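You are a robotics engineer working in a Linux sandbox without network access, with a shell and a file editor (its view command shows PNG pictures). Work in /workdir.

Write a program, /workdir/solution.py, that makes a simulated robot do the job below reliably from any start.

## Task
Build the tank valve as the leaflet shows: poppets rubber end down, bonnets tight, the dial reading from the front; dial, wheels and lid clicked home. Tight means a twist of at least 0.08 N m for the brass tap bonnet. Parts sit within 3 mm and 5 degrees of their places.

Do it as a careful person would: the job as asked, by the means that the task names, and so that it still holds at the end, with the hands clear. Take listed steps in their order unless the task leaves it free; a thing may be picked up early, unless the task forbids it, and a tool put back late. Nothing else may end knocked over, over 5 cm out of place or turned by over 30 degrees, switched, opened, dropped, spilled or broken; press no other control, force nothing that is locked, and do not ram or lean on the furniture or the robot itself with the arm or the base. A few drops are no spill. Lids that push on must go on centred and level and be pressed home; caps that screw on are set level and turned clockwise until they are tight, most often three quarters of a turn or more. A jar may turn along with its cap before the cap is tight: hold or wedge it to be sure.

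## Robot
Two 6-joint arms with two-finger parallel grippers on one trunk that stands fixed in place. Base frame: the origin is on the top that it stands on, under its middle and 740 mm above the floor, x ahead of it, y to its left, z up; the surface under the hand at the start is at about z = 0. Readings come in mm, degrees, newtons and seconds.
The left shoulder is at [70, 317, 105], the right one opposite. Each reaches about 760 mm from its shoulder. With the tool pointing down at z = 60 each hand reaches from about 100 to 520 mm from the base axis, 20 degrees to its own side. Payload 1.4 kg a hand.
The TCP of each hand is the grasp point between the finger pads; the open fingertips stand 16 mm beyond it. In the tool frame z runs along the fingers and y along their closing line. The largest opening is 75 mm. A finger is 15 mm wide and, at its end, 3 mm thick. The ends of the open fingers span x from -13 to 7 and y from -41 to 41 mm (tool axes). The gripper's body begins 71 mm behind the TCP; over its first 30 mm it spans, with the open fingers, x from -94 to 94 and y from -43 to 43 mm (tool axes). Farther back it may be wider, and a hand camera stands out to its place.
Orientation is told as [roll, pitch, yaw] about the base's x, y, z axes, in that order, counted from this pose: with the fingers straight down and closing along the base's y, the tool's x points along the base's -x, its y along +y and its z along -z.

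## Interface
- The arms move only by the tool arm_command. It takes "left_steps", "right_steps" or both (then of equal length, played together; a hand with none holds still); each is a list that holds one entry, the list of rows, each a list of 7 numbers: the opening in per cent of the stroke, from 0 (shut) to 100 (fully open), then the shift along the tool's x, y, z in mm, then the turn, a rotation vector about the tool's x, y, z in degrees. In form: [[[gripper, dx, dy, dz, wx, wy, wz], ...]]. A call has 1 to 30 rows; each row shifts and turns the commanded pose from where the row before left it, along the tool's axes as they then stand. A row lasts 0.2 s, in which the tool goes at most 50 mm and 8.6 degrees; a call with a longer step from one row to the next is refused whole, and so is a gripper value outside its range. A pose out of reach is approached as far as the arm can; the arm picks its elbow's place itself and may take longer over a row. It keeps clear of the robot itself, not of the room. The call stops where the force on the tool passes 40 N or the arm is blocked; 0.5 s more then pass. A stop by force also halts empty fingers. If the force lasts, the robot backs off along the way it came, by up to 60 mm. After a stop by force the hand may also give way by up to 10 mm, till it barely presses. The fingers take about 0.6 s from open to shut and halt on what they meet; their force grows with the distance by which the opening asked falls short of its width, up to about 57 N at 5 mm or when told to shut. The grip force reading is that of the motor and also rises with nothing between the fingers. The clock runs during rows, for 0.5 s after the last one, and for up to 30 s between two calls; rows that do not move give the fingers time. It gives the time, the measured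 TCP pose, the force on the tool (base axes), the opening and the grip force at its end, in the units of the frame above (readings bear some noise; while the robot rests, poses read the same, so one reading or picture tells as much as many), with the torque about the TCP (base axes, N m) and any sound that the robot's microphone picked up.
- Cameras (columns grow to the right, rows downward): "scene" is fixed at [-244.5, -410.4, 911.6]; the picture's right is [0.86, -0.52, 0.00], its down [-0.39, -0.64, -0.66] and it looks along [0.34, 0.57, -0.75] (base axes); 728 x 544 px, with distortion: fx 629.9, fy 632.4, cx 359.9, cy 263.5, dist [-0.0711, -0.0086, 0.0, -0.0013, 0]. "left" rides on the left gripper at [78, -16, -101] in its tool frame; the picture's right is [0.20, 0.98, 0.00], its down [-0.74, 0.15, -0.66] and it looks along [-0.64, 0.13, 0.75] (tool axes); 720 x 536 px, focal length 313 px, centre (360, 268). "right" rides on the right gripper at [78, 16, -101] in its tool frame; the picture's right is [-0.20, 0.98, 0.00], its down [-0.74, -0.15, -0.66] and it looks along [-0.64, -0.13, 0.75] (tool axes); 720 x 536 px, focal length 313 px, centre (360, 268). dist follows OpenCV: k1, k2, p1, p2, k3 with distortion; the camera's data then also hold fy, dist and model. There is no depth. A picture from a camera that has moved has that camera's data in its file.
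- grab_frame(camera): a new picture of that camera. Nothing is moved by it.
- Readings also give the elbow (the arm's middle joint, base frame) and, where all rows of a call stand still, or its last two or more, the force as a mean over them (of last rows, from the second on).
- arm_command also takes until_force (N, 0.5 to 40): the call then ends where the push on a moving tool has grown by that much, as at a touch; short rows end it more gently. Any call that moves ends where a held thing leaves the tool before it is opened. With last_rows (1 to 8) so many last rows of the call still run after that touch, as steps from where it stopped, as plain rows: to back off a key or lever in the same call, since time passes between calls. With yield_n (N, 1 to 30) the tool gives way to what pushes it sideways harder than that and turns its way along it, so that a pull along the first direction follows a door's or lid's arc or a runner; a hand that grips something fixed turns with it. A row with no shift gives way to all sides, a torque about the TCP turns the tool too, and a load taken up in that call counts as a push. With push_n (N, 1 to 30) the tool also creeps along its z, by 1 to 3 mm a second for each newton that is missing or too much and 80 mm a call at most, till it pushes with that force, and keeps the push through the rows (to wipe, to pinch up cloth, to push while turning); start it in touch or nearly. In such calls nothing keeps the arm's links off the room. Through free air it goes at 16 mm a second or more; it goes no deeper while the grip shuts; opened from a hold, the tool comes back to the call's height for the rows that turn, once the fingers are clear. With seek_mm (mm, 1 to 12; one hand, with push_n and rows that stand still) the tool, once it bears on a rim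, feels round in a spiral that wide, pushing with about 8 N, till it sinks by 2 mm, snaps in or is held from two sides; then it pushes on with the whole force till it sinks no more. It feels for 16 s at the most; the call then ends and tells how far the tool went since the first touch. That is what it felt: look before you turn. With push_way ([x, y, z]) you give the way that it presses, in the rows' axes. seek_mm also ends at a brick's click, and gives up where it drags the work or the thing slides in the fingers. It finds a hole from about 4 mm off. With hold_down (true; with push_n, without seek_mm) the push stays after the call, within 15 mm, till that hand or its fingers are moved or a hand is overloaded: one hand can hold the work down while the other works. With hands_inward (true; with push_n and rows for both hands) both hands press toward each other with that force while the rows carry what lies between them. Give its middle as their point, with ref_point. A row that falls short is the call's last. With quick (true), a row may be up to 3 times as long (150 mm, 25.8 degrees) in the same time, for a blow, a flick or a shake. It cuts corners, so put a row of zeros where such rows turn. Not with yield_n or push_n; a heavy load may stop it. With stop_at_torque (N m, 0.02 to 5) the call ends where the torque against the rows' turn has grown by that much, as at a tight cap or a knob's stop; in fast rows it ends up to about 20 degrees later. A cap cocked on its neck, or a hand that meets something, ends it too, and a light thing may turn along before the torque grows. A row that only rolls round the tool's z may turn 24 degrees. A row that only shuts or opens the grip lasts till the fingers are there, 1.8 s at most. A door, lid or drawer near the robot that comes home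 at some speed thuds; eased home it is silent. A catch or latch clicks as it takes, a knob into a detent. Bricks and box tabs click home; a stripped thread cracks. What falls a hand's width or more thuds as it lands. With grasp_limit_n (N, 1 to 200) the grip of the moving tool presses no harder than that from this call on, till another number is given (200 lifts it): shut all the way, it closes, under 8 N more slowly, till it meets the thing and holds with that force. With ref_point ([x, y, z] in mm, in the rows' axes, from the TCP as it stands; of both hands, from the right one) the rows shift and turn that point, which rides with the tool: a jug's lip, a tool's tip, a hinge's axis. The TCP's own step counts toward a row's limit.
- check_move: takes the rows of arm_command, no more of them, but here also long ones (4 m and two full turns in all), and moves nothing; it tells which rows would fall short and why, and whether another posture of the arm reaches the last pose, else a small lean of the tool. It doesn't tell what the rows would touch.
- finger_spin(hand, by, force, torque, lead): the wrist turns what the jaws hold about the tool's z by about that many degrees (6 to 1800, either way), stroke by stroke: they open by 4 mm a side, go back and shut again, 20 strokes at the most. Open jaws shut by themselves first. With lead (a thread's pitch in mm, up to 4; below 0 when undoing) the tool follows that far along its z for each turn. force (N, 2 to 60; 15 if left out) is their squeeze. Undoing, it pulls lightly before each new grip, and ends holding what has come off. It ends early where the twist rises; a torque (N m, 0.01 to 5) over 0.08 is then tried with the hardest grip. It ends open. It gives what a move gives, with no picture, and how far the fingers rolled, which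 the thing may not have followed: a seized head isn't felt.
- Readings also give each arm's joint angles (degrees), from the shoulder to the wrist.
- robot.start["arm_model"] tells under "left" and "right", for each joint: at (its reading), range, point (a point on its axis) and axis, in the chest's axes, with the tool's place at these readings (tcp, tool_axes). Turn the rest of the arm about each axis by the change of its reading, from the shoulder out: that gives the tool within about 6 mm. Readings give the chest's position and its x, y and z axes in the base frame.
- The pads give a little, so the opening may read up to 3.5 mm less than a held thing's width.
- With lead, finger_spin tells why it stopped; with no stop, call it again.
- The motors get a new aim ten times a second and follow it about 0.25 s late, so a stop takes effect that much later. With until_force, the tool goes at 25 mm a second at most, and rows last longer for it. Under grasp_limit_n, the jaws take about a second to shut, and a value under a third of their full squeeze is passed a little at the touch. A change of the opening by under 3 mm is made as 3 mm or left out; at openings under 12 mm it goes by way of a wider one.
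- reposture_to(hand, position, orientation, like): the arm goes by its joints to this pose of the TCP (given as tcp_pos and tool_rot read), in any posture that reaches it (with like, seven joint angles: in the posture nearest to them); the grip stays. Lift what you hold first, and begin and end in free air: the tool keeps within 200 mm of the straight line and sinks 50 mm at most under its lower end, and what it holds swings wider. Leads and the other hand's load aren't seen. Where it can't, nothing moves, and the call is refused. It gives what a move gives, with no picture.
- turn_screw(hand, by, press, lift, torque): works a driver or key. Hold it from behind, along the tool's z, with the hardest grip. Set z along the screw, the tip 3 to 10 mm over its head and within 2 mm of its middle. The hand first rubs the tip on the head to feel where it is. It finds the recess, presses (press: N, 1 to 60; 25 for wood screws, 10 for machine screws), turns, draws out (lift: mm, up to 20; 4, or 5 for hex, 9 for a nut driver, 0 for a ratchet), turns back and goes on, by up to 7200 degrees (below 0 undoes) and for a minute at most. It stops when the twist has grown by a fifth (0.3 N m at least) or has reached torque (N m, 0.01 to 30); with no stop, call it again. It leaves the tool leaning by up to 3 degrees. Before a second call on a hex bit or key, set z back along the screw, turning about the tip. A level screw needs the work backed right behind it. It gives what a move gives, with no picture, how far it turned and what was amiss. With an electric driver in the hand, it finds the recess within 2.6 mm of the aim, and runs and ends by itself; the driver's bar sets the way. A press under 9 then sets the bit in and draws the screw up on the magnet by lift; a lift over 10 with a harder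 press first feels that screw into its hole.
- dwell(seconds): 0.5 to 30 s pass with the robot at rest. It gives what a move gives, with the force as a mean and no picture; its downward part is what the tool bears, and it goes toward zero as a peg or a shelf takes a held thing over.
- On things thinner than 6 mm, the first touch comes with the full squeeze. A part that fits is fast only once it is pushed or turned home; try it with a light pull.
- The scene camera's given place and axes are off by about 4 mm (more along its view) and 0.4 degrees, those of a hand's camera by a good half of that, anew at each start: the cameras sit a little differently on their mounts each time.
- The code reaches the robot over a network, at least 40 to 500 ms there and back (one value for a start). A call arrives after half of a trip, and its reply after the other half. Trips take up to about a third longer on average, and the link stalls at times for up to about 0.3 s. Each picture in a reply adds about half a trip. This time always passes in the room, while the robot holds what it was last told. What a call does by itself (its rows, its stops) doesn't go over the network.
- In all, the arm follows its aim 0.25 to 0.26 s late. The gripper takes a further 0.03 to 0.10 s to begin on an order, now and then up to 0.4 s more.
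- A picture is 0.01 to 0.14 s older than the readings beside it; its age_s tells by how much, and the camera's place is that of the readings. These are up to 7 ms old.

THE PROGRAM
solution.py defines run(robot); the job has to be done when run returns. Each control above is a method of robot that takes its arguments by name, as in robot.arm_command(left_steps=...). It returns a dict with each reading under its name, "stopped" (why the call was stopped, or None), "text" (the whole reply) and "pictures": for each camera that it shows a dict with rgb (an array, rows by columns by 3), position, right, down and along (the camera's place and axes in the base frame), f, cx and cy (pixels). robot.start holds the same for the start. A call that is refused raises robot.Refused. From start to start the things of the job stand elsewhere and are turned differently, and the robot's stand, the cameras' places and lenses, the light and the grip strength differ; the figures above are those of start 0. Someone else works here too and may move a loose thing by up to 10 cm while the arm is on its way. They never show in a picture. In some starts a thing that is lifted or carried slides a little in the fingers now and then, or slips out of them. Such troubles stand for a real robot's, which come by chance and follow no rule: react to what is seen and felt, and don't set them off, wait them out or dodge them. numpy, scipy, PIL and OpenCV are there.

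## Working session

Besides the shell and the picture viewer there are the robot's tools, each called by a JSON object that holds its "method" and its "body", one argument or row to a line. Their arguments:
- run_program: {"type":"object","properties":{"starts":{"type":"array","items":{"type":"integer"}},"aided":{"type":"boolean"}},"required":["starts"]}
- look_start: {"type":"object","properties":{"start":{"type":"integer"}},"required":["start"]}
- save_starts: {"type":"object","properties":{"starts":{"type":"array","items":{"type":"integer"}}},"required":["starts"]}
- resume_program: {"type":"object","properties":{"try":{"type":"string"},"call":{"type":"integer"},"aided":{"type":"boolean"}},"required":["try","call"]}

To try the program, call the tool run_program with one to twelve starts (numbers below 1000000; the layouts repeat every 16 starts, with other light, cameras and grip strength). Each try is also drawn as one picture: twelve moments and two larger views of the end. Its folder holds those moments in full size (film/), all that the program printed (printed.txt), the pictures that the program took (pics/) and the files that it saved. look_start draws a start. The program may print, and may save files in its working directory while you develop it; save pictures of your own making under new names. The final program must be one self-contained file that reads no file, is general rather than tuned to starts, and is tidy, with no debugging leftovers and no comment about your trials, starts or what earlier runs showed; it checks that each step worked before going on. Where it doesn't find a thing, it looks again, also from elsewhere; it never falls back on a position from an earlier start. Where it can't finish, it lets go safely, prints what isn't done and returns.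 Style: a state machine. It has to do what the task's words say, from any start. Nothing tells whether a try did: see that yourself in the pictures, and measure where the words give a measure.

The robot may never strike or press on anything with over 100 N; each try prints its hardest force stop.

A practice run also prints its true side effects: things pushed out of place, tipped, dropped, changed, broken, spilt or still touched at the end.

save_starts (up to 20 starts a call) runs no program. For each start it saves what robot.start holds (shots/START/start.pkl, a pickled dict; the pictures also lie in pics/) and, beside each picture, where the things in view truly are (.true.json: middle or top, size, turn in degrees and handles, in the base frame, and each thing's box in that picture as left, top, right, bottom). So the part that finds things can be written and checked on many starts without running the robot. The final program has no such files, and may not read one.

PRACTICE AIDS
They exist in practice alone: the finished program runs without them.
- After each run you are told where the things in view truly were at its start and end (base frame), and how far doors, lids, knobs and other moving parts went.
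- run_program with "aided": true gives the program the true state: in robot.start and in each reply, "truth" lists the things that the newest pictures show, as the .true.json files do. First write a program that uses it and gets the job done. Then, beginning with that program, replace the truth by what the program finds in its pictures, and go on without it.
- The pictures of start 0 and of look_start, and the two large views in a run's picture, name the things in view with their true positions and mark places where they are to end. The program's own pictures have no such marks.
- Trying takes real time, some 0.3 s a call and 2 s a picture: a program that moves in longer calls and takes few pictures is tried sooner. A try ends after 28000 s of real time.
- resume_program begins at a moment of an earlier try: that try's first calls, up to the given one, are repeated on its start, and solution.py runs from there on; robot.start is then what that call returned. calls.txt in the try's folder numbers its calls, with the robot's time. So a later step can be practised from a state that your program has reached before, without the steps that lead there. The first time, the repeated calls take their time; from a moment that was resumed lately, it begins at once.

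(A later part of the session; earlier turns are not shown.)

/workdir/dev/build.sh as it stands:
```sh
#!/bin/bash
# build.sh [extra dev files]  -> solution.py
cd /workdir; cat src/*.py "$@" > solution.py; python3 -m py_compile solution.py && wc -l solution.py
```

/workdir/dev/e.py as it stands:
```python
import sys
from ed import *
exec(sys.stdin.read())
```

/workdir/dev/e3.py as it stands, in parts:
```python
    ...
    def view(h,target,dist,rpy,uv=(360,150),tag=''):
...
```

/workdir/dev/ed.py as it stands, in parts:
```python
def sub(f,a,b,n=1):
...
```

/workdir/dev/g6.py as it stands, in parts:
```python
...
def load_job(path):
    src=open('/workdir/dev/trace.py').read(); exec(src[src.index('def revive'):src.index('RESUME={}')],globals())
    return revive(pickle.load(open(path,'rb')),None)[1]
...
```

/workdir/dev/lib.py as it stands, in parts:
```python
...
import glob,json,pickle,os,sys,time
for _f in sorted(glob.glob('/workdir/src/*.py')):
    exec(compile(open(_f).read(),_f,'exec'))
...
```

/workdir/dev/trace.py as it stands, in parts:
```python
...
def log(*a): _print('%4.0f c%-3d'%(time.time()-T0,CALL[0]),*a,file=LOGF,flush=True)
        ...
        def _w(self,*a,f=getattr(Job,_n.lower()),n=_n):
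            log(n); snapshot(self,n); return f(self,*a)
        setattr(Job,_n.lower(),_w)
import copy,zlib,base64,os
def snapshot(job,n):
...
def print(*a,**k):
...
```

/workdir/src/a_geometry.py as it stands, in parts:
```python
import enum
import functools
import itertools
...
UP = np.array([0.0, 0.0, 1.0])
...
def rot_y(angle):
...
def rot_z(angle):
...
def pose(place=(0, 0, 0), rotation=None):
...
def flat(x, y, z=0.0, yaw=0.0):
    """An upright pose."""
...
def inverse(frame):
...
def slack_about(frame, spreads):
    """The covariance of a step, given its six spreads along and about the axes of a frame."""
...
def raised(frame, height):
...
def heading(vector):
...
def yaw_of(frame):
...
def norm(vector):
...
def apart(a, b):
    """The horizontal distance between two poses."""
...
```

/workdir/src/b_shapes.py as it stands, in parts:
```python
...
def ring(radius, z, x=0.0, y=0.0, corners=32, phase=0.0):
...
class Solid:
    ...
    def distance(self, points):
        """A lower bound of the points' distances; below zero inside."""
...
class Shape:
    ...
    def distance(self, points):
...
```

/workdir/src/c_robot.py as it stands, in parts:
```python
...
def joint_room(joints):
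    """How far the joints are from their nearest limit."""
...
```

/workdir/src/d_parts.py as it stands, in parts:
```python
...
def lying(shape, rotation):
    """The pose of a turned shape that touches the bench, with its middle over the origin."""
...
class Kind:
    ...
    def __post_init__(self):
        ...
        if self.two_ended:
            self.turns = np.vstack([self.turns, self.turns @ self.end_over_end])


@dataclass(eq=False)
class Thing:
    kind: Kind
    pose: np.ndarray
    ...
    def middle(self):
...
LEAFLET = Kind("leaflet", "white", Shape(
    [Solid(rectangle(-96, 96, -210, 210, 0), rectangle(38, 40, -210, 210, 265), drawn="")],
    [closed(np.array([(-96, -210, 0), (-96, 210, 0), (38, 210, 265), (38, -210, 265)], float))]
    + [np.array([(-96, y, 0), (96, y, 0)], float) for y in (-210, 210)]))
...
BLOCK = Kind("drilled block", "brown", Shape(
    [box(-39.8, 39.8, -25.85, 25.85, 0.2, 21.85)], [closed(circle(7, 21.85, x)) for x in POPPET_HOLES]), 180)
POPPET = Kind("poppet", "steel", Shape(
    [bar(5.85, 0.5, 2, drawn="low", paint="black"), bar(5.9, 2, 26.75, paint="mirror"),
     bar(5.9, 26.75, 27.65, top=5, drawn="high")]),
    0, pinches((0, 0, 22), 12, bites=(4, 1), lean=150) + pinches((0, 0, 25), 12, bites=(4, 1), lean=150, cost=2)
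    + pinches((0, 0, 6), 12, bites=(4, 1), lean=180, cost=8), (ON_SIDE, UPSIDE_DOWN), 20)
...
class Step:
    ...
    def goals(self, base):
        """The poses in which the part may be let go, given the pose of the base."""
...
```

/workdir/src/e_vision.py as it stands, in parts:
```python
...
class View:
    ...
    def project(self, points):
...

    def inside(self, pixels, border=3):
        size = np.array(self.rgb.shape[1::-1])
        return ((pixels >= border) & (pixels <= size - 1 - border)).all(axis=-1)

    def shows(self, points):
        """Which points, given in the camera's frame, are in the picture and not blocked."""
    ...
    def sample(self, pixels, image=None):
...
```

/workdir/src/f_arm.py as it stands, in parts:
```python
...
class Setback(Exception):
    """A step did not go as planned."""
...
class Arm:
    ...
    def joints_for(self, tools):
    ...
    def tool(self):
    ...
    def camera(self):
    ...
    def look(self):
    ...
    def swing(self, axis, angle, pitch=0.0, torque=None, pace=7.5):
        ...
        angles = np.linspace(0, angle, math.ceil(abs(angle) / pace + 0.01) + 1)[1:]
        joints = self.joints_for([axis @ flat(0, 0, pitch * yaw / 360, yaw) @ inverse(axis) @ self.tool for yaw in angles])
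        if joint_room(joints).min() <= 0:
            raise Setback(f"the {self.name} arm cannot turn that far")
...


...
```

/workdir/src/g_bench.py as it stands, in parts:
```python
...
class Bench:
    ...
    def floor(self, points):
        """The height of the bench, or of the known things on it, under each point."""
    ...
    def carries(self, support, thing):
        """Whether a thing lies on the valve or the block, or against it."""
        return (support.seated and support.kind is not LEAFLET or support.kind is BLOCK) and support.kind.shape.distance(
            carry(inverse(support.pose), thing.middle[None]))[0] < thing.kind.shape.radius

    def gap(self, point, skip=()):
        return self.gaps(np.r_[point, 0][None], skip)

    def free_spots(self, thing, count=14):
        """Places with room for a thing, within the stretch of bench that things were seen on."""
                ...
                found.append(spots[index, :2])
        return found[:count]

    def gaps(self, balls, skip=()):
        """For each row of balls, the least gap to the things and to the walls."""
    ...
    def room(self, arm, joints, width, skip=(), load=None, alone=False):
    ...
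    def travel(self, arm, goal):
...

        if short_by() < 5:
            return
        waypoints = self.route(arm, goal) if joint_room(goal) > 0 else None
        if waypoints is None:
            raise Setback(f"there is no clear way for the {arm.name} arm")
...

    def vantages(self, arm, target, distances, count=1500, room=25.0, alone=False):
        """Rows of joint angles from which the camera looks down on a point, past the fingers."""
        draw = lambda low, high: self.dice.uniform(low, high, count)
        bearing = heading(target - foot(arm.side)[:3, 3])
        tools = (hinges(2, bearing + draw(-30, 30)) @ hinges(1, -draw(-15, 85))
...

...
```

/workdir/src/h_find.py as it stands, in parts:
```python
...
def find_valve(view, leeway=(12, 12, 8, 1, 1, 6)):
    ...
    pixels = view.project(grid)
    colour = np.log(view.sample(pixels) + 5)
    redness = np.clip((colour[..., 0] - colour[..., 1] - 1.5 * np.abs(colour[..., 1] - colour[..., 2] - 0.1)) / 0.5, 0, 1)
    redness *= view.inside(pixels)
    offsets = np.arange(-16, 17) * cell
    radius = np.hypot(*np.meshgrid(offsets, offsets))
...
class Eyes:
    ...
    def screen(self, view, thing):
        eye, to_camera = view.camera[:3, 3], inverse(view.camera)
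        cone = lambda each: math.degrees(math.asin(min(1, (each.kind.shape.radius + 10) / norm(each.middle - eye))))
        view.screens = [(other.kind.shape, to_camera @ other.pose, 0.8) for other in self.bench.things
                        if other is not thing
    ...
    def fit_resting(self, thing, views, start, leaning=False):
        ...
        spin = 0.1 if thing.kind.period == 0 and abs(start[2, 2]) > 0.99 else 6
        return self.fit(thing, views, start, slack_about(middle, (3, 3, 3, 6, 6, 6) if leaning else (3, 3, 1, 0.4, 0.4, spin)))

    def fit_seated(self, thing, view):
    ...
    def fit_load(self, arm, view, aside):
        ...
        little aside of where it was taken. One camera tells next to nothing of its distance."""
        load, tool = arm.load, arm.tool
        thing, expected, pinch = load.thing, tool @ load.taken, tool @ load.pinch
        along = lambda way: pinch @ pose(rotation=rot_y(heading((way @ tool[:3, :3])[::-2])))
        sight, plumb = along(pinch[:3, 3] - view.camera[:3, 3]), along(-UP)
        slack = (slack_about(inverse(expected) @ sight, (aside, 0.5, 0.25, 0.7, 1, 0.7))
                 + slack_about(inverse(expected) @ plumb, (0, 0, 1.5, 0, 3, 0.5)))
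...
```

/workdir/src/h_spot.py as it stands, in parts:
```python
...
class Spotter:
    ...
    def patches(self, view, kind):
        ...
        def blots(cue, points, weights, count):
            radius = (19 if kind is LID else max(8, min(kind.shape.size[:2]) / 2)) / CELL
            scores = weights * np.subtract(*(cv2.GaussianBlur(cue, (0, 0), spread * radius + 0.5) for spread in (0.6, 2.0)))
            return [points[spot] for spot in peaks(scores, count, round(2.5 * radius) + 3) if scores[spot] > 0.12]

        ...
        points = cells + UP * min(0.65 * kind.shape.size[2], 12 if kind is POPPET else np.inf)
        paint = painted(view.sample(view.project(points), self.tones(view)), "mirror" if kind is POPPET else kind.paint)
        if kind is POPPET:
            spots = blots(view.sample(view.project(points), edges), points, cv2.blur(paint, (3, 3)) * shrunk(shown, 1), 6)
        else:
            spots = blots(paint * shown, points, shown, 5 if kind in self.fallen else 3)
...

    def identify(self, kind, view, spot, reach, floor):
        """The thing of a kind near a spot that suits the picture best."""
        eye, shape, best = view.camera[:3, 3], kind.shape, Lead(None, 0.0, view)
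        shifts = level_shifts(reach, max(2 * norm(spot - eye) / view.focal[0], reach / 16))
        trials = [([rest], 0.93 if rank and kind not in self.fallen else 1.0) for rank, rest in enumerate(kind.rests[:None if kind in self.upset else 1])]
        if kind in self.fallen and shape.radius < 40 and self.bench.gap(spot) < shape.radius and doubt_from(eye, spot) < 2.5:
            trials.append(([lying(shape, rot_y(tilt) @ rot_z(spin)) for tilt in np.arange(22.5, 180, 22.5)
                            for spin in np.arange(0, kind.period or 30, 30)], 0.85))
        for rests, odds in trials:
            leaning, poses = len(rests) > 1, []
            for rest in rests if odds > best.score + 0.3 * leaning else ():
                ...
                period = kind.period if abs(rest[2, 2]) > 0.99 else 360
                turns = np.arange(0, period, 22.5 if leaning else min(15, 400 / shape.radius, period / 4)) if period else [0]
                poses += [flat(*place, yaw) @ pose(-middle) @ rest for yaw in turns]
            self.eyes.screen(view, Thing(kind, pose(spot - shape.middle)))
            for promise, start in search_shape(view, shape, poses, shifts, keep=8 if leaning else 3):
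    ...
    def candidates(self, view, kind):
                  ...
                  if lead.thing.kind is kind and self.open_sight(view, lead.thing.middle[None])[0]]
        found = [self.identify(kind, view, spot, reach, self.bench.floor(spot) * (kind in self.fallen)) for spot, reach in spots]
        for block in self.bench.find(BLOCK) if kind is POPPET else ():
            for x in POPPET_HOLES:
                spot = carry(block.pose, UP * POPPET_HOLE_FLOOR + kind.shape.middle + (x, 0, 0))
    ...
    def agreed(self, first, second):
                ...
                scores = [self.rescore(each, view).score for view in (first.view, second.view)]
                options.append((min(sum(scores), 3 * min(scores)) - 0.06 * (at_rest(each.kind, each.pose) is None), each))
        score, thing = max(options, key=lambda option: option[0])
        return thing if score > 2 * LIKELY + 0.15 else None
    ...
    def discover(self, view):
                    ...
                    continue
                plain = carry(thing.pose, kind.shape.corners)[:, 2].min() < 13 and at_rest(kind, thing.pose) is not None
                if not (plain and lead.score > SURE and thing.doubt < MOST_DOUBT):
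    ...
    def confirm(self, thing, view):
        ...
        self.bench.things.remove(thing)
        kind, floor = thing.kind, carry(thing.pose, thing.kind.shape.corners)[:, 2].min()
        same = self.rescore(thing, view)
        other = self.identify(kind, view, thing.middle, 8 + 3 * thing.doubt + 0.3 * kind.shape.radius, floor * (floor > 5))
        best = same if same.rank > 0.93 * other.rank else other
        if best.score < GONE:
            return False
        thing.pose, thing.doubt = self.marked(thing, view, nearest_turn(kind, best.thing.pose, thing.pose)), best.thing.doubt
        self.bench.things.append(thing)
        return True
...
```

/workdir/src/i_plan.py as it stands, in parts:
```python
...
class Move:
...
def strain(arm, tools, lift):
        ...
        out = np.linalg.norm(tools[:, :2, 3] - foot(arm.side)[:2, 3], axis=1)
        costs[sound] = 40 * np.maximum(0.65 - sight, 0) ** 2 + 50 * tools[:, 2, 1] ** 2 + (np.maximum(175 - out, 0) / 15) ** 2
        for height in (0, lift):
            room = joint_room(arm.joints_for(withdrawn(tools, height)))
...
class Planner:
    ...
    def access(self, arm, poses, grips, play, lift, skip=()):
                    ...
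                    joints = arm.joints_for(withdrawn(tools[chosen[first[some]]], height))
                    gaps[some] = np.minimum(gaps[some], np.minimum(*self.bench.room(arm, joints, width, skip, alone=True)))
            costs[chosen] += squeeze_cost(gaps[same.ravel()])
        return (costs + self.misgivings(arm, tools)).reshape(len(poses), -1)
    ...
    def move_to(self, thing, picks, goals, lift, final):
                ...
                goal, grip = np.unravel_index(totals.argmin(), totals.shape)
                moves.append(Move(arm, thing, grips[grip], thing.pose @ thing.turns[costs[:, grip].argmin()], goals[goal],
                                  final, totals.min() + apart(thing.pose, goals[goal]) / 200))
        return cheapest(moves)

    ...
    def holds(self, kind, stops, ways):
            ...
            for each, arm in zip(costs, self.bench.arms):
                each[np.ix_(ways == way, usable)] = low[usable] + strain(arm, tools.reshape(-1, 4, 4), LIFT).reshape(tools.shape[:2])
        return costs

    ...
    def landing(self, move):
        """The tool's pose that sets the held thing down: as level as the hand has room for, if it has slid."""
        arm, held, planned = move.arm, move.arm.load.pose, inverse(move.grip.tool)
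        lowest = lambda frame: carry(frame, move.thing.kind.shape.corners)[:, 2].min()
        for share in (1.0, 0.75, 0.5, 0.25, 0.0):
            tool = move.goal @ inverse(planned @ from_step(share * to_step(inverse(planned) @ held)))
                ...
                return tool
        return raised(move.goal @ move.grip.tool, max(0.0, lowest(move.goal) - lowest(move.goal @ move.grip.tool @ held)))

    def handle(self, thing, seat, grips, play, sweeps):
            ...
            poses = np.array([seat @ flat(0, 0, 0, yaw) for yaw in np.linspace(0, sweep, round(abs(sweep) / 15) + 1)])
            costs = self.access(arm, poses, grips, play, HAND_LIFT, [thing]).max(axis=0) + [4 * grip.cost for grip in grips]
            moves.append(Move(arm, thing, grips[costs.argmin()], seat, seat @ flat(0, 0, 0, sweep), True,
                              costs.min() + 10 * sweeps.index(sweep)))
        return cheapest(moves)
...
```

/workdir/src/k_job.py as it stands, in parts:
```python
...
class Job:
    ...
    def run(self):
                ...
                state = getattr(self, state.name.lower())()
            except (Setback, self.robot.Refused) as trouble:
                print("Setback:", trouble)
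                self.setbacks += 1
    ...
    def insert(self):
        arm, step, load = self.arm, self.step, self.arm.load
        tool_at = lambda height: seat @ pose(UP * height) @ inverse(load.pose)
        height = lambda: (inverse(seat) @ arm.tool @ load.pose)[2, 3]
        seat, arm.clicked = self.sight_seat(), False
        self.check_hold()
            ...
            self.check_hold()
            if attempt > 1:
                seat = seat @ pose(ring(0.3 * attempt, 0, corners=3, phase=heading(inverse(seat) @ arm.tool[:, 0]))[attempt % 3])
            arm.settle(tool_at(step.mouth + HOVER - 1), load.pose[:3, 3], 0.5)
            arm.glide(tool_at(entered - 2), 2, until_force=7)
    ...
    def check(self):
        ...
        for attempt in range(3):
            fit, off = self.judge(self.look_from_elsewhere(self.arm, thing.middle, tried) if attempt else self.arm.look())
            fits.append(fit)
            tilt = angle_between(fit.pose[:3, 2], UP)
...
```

```bash
cd /workdir && python3 dev/e.py <<'E'
sub('a_geometry.py','''import enum
''','''"""Builds the tank valve as its leaflet shows.

The program is a state machine (class Job, at the end of the file):

  FIND_VALVE, CALIBRATE   find the valve; learn the errors of both arms from pictures of it
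  SURVEY                  look for loose parts until all are known, and for any that goes missing
  PLAN                    choose the arm and grip for the next step of the leaflet
  APPROACH, GRASP, CARRY  fetch the part, with a look at it before and after it is taken
  SET_DOWN                put it on the bench, where it has to be turned over or taken anew
  INSERT, RELEASE         line it up by sight, lead it in by feel, and press it till it clicks
  CHECK                   see whether it sits right; only then is the step done
  SCREW, PRESS, ALIGN     tighten a bonnet, press a part home, or turn the dial to the front
  RECOVER                 get clear after a setback, and go on from what is then seen
  FINISH                  let go of whatever is held, and park both arms

Things are found by fitting the edges of their shapes to the pictures.
"""

import enum
''')
sub('e_vision.py','''    def inside(self, pixels, border=3):
        size = np.array(self.rgb.shape[1::-1])
        return ((pixels >= border) & (pixels <= size - 1 - border)).all(axis=-1)''','''    def inside(self, pixels):
        size = np.array(self.rgb.shape[1::-1])
        return ((pixels >= 3) & (pixels <= size - 4)).all(axis=-1)''')
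sub('f_arm.py','''        joints = self.joints_for([axis @ flat(0, 0, pitch * yaw / 360, yaw) @ inverse(axis) @ self.tool for yaw in angles])
''','''        hand = inverse(axis) @ self.tool
        joints = self.joints_for([axis @ flat(0, 0, pitch * yaw / 360, yaw) @ hand for yaw in angles])
''')
sub('g_bench.py','''        return (support.seated and support.kind is not LEAFLET or support.kind is BLOCK) and support.kind.shape.distance(
            carry(inverse(support.pose), thing.middle[None]))[0] < thing.kind.shape.radius

    def gap(self, point, skip=()):
        return self.gaps(np.r_[point, 0][None], skip)

    def free_spots(self, thing, count=14):''','''        gap = support.kind.shape.distance(carry(inverse(support.pose), thing.middle[None]))[0]
        firm = support.kind is BLOCK or support.seated and support.kind is not LEAFLET
        return firm and gap < thing.kind.shape.radius

    def gap(self, point):
        return self.gaps(np.r_[point, 0][None])

    def free_spots(self, thing):''')
sub('g_bench.py','return found[:count]','return found[:14]')
sub('g_bench.py','''        draw = lambda low, high: self.dice.uniform(low, high, count)
''','''        draw = functools.partial(self.dice.uniform, size=count)
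''')
sub('h_find.py','''    colour = np.log(view.sample(pixels) + 5)
    redness = np.clip((colour[..., 0] - colour[..., 1] - 1.5 * np.abs(colour[..., 1] - colour[..., 2] - 0.1)) / 0.5, 0, 1)
    redness *= view.inside(pixels)
''','''    red, green, blue = np.moveaxis(np.log(view.sample(pixels) + 5), -1, 0)
    redness = np.clip((red - green - 1.5 * np.abs(green - blue - 0.1)) / 0.5, 0, 1) * view.inside(pixels)
''')
sub('h_find.py','''        return self.fit(thing, views, start, slack_about(middle, (3, 3, 3, 6, 6, 6) if leaning else (3, 3, 1, 0.4, 0.4, spin)))
''','''        spreads = (3, 3, 3, 6, 6, 6) if leaning else (3, 3, 1, 0.4, 0.4, spin)
        return self.fit(thing, views, start, slack_about(middle, spreads))
''')
sub('h_find.py','''        eye, to_camera = view.camera[:3, 3], inverse(view.camera)
        cone = lambda each: math.degrees(math.asin(min(1, (each.kind.shape.radius + 10) / norm(each.middle - eye))))
''','''        def cone(each):
            return math.degrees(math.asin(min(1, (each.kind.shape.radius + 10) / norm(each.middle - eye))))

        eye, to_camera = view.camera[:3, 3], inverse(view.camera)
''')
sub('h_find.py','''        load, tool = arm.load, arm.tool
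        thing, expected, pinch = load.thing, tool @ load.taken, tool @ load.pinch
        along = lambda way: pinch @ pose(rotation=rot_y(heading((way @ tool[:3, :3])[::-2])))
        sight, plumb = along(pinch[:3, 3] - view.camera[:3, 3]), along(-UP)
''','''        load, tool = arm.load, arm.tool
        thing, expected, pinch = load.thing, tool @ load.taken, tool @ load.pinch
        sight, plumb = (pinch @ pose(rotation=rot_y(heading((way @ tool[:3, :3])[::-2])))
                        for way in (pinch[:3, 3] - view.camera[:3, 3], -UP))
''')
sub('h_spot.py','''            scores = weights * np.subtract(*(cv2.GaussianBlur(cue, (0, 0), spread * radius + 0.5) for spread in (0.6, 2.0)))
''','''            fine, coarse = (cv2.GaussianBlur(cue, (0, 0), spread * radius + 0.5) for spread in (0.6, 2.0))
            scores = weights * (fine - coarse)
''')
sub('h_spot.py','''        paint = painted(view.sample(view.project(points), self.tones(view)), "mirror" if kind is POPPET else kind.paint)
        if kind is POPPET:
            spots = blots(view.sample(view.project(points), edges), points, cv2.blur(paint, (3, 3)) * shrunk(shown, 1), 6)
''','''        pixels = view.project(points)
        paint = painted(view.sample(pixels, self.tones(view)), "mirror" if kind is POPPET else kind.paint)
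        if kind is POPPET:
            spots = blots(view.sample(pixels, edges), points, cv2.blur(paint, (3, 3)) * shrunk(shown, 1), 6)
''')
sub('h_spot.py','''        trials = [([rest], 0.93 if rank and kind not in self.fallen else 1.0) for rank, rest in enumerate(kind.rests[:None if kind in self.upset else 1])]
        if kind in self.fallen and shape.radius < 40 and self.bench.gap(spot) < shape.radius and doubt_from(eye, spot) < 2.5:
            trials.append(([lying(shape, rot_y(tilt) @ rot_z(spin)) for tilt in np.arange(22.5, 180, 22.5)
                            for spin in np.arange(0, kind.period or 30, 30)], 0.85))
        for rests, odds in trials:
''','''        for rests, odds in self.ways_to_lie(kind, eye, spot):
''')
sub('h_spot.py','''    def identify(self, kind, view, spot, reach, floor):
''','''    def ways_to_lie(self, kind, eye, spot):
        """Groups of poses that a thing may have at a spot, each with its odds. The last may be leaning ones."""
        groups, shape, fallen = [(kind.rests[:1], 1.0)], kind.shape, kind in self.fallen
        if kind in self.upset:
            groups += [([rest], 1.0 if fallen else 0.93) for rest in kind.rests[1:]]
        if fallen and self.bench.gap(spot) < shape.radius < 40 and doubt_from(eye, spot) < 2.5:
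            groups.append(([lying(shape, rot_y(tilt) @ rot_z(spin)) for tilt in np.arange(22.5, 180, 22.5)
                            for spin in np.arange(0, kind.period or 30, 30)], 0.85))
        return groups

    def identify(self, kind, view, spot, reach, floor):
''')
sub('h_spot.py','''                turns = np.arange(0, period, 22.5 if leaning else min(15, 400 / shape.radius, period / 4)) if period else [0]
                poses += [flat(*place, yaw) @ pose(-middle) @ rest for yaw in turns]
''','''                pace = 22.5 if leaning else min(15, 400 / shape.radius, period / 4)
                turns = np.arange(0, period, pace) if period else [0]
                poses += [flat(*place, yaw) @ pose(-middle) @ rest for yaw in turns]
''')
sub('h_spot.py','''        found = [self.identify(kind, view, spot, reach, self.bench.floor(spot) * (kind in self.fallen)) for spot, reach in spots]
''','''        found = [self.identify(kind, view, spot, reach, self.bench.floor(spot) * (kind in self.fallen))
                 for spot, reach in spots]
''')
sub('h_spot.py','''                options.append((min(sum(scores), 3 * min(scores)) - 0.06 * (at_rest(each.kind, each.pose) is None), each))
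''','''                leaning = at_rest(each.kind, each.pose) is None
                options.append((min(sum(scores), 3 * min(scores)) - 0.06 * leaning, each))
''')
sub('h_spot.py','''        other = self.identify(kind, view, thing.middle, 8 + 3 * thing.doubt + 0.3 * kind.shape.radius, floor * (floor > 5))
''','''        reach = 8 + 3 * thing.doubt + 0.3 * kind.shape.radius
        other = self.identify(kind, view, thing.middle, reach, floor * (floor > 5))
''')
sub('h_spot.py','''        thing.pose, thing.doubt = self.marked(thing, view, nearest_turn(kind, best.thing.pose, thing.pose)), best.thing.doubt
''','''        thing.pose = self.marked(thing, view, nearest_turn(kind, best.thing.pose, thing.pose))
        thing.doubt = best.thing.doubt
''')
sub('i_plan.py','''        costs[sound] = 40 * np.maximum(0.65 - sight, 0) ** 2 + 50 * tools[:, 2, 1] ** 2 + (np.maximum(175 - out, 0) / 15) ** 2
''','''        costs[sound] = (40 * np.maximum(0.65 - sight, 0) ** 2 + 50 * tools[:, 2, 1] ** 2
                        + (np.maximum(175 - out, 0) / 15) ** 2)
''')
sub('i_plan.py','''                    gaps[some] = np.minimum(gaps[some], np.minimum(*self.bench.room(arm, joints, width, skip, alone=True)))
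''','''                    gaps[some] = np.min([gaps[some], *self.bench.room(arm, joints, width, skip, alone=True)], axis=0)
''')
sub('i_plan.py','''                moves.append(Move(arm, thing, grips[grip], thing.pose @ thing.turns[costs[:, grip].argmin()], goals[goal],
                                  final, totals.min() + apart(thing.pose, goals[goal]) / 200))
''','''                start = thing.pose @ thing.turns[costs[:, grip].argmin()]
                moves.append(Move(arm, thing, grips[grip], start, goals[goal], final,
                                  totals.min() + apart(thing.pose, goals[goal]) / 200))
''')
sub('i_plan.py','''                each[np.ix_(ways == way, usable)] = low[usable] + strain(arm, tools.reshape(-1, 4, 4), LIFT).reshape(tools.shape[:2])
''','''                strains = strain(arm, tools.reshape(-1, 4, 4), LIFT).reshape(tools.shape[:2])
                each[np.ix_(ways == way, usable)] = low[usable] + strains
''')
sub('i_plan.py','''        arm, held, planned = move.arm, move.arm.load.pose, inverse(move.grip.tool)
        lowest = lambda frame: carry(frame, move.thing.kind.shape.corners)[:, 2].min()
''','''        arm, held, planned = move.arm, move.arm.load.pose, inverse(move.grip.tool)
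        lowest = move.thing.kind.lowest
''')
sub('i_plan.py','''        return raised(move.goal @ move.grip.tool, max(0.0, lowest(move.goal) - lowest(move.goal @ move.grip.tool @ held)))
''','''        tool = move.goal @ move.grip.tool
        return raised(tool, max(0.0, lowest(move.goal) - lowest(tool @ held)))
''')
sub('i_plan.py','''            costs = self.access(arm, poses, grips, play, HAND_LIFT, [thing]).max(axis=0) + [4 * grip.cost for grip in grips]
''','''            costs = self.access(arm, poses, grips, play, HAND_LIFT, [thing]).max(axis=0)
            costs += [4 * grip.cost for grip in grips]
''')
sub('d_parts.py','''            self.turns = np.vstack([self.turns, self.turns @ self.end_over_end])
''','''            self.turns = np.vstack([self.turns, self.turns @ self.end_over_end])

    def lowest(self, placed):
        """The height of its lowest point at a pose."""
        return carry(placed, self.shape.corners)[:, 2].min()
''')
sub('h_spot.py','''plain = carry(thing.pose, kind.shape.corners)[:, 2].min() < 13 and''','''plain = kind.lowest(thing.pose) < 13 and''')
sub('h_spot.py','''kind, floor = thing.kind, carry(thing.pose, thing.kind.shape.corners)[:, 2].min()''','''kind, floor = thing.kind, thing.kind.lowest(thing.pose)''')
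sub('k_job.py','''        arm, step, load = self.arm, self.step, self.arm.load
        tool_at = lambda height: seat @ pose(UP * height) @ inverse(load.pose)
        height = lambda: (inverse(seat) @ arm.tool @ load.pose)[2, 3]
''','''        def tool_at(level):
            return seat @ pose(UP * level) @ inverse(load.pose)

        def height():
            return (inverse(seat) @ arm.tool @ load.pose)[2, 3]

        arm, step, load = self.arm, self.step, self.arm.load
''')
sub('k_job.py','''            if attempt > 1:
                seat = seat @ pose(ring(0.3 * attempt, 0, corners=3, phase=heading(inverse(seat) @ arm.tool[:, 0]))[attempt % 3])
''','''            if attempt > 1:     # sight alone has not led to the hole: aim a little aside
                asides = ring(0.3 * attempt, 0, corners=3, phase=yaw_of(inverse(seat) @ arm.tool))
                seat = seat @ pose(asides[attempt % 3])
''')
sub('k_job.py','''            fit, off = self.judge(self.look_from_elsewhere(self.arm, thing.middle, tried) if attempt else self.arm.look())
''','''            view = self.look_from_elsewhere(self.arm, thing.middle, tried) if attempt else self.arm.look()
            fit, off = self.judge(view)
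''')
sub('k_job.py','''            except (Setback, self.robot.Refused) as trouble:
''','''            except (Setback, self.robot.Refused, ValueError) as trouble:    # the last: a pose that can't be solved
''')
E
dev/build.sh; awk 'length>120 {print FILENAME": "FNR": "length}' src/*.py; for f in src/*.py; do echo "$f: $(head -c 2 $f | od -c | head -1 | cut -c9-) .. $(tail -c 3 $f | od -c | head -1| cut -c9-)"; done; python3 - <<'P'
import numpy as np
from scipy.spatial.transform import Rotation
try: print(Rotation.from_matrix(np.full((3,3),np.nan)).as_rotvec())
except Exception as e: print(type(e).__mro__,e)
from scipy.spatial import QhullError; print(QhullError.__mro__)
P
```

```text
2576 solution.py
src/a_geometry.py:   "   " ..  \n  \n  \n
src/b_shapes.py:   #     ..  \n  \n  \n
src/c_robot.py:   #     ..  \n  \n  \n
src/d_parts.py:   #     ..   )  \n  \n
src/e_vision.py:   #     ..  \n  \n  \n
src/f_arm.py:   #     ..  \n  \n  \n
src/g_bench.py:   #     ..  \n  \n  \n
src/h_find.py:   #     ..   i   t  \n
src/h_spot.py:  \n   # ..   e  \n  \n
src/i_plan.py:   #     ..   ]   )  \n
src/j_search.py:  \n   # ..   ]  \n  \n
src/k_job.py:  \n   # ..   (   )  \n
(<class 'numpy.linalg.LinAlgError'>, <class 'ValueError'>, <class 'Exception'>, <class 'BaseException'>, <class 'object'>) SVD did not converge
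(<class 'scipy.spatial._qhull.QhullError'>, <class 'RuntimeError'>, <class 'Exception'>, <class 'BaseException'>, <class 'object'>)
numpy/linalg/_linalg.py:2431: RuntimeWarning: invalid value encountered in det
  r = _umath_linalg.det(a, signature=signature)
```

```bash
cd /workdir && python3 dev/e.py <<'E'
sub('g_bench.py','''        if short_by() < 5:
            return
        waypoints = self.route(arm, goal) if joint_room(goal) > 0 else None
''','''        if joint_room(goal) <= 0:
            raise Setback(f"the {arm.name} arm cannot reach that pose")
        if short_by() < 5:
            return
        waypoints = self.route(arm, goal)
''')
sub('k_job.py','''            except (Setback, self.robot.Refused, ValueError) as trouble:    # the last: a pose that can't be solved
''','''            except (Setback, self.robot.Refused, ValueError) as trouble:    # ValueError: a sum with no solution
''')
E
python3 - <<'P'
import glob
for f in glob.glob('/workdir/src/*.py'):
    s=open(f).read().strip('\n'); open(f,'w').write(s+('\n' if f.endswith('k_job.py') else '\n\n\n'))
s=open('/workdir/dev/trace.py').read()
s=s.replace("log(n); snapshot(self,n); return f(self,*a)","log(n); snapshot(self,n)\n            try: return f(self,*a)\n            except ValueError: log('BUG',traceback.format_exc()); raise")
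open('/workdir/dev/trace.py','w').write(s)
P
sed -i 's/# ValueError: a sum with no solution/# ValueError: an unsolvable pose or fit/' src/k_job.py; awk 'length>120 {print FILENAME": "FNR": "length}' src/*.py
cd dev && OMP_NUM_THREADS=1 timeout 500 python3 g1.py 3 10 | cut -c1-150; cd .. && dev/build.sh dev/trace.py && cp -r src bak/src_024
```

```text
== 3 valve [315.5  -98.95   0.     0.     0.    -0.06]
  right bonnet     bonnet left  cost  57.9 from [157. 269.] tilt 38/52 w 25 bite 4  0.4s
== 10 valve [500.69 -84.69   0.     0.     0.    90.04]
  right bonnet     bonnet left  cost  70.5 from [ 122. -154.] tilt 8/8 w 25 bite 4 RELAY [390. 106.  11.] 90>90 0.3s
  right bonnet     bonnet right cost  33.2 from [390. 106.] tilt 45/45 w 25 bite 4  0.3s
  housing          hose st right cost  56.6 from [ 615. -125.] tilt 38/38 w 40 bite 4 RELAY [ 240. -210.    0.] 0>0 0.5s
  housing          housing left  cost 121.1 from [753.  14.] tilt 68/68 w 3 bite 6 RELAY [180. -60.   0.] 0>0 1.4s
  right hose stub  hose st right cost 160.9 from [ 750. -116.] tilt 53/53 w 26 bite 4.0 RELAY [ 240. -210.    0.] 0>0 0.3s
  right hose stub  hose st right cost  40.0 from [ 240. -210.] tilt 0/0 w 40 bite 4 RELAY [ 240. -210.    0.] 0>0 0.4s
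  right hose stub  hose st right cost  26.4 from [ 240. -210.] tilt 38/38 w 40 bite 2  0.5s
2731 solution.py
```

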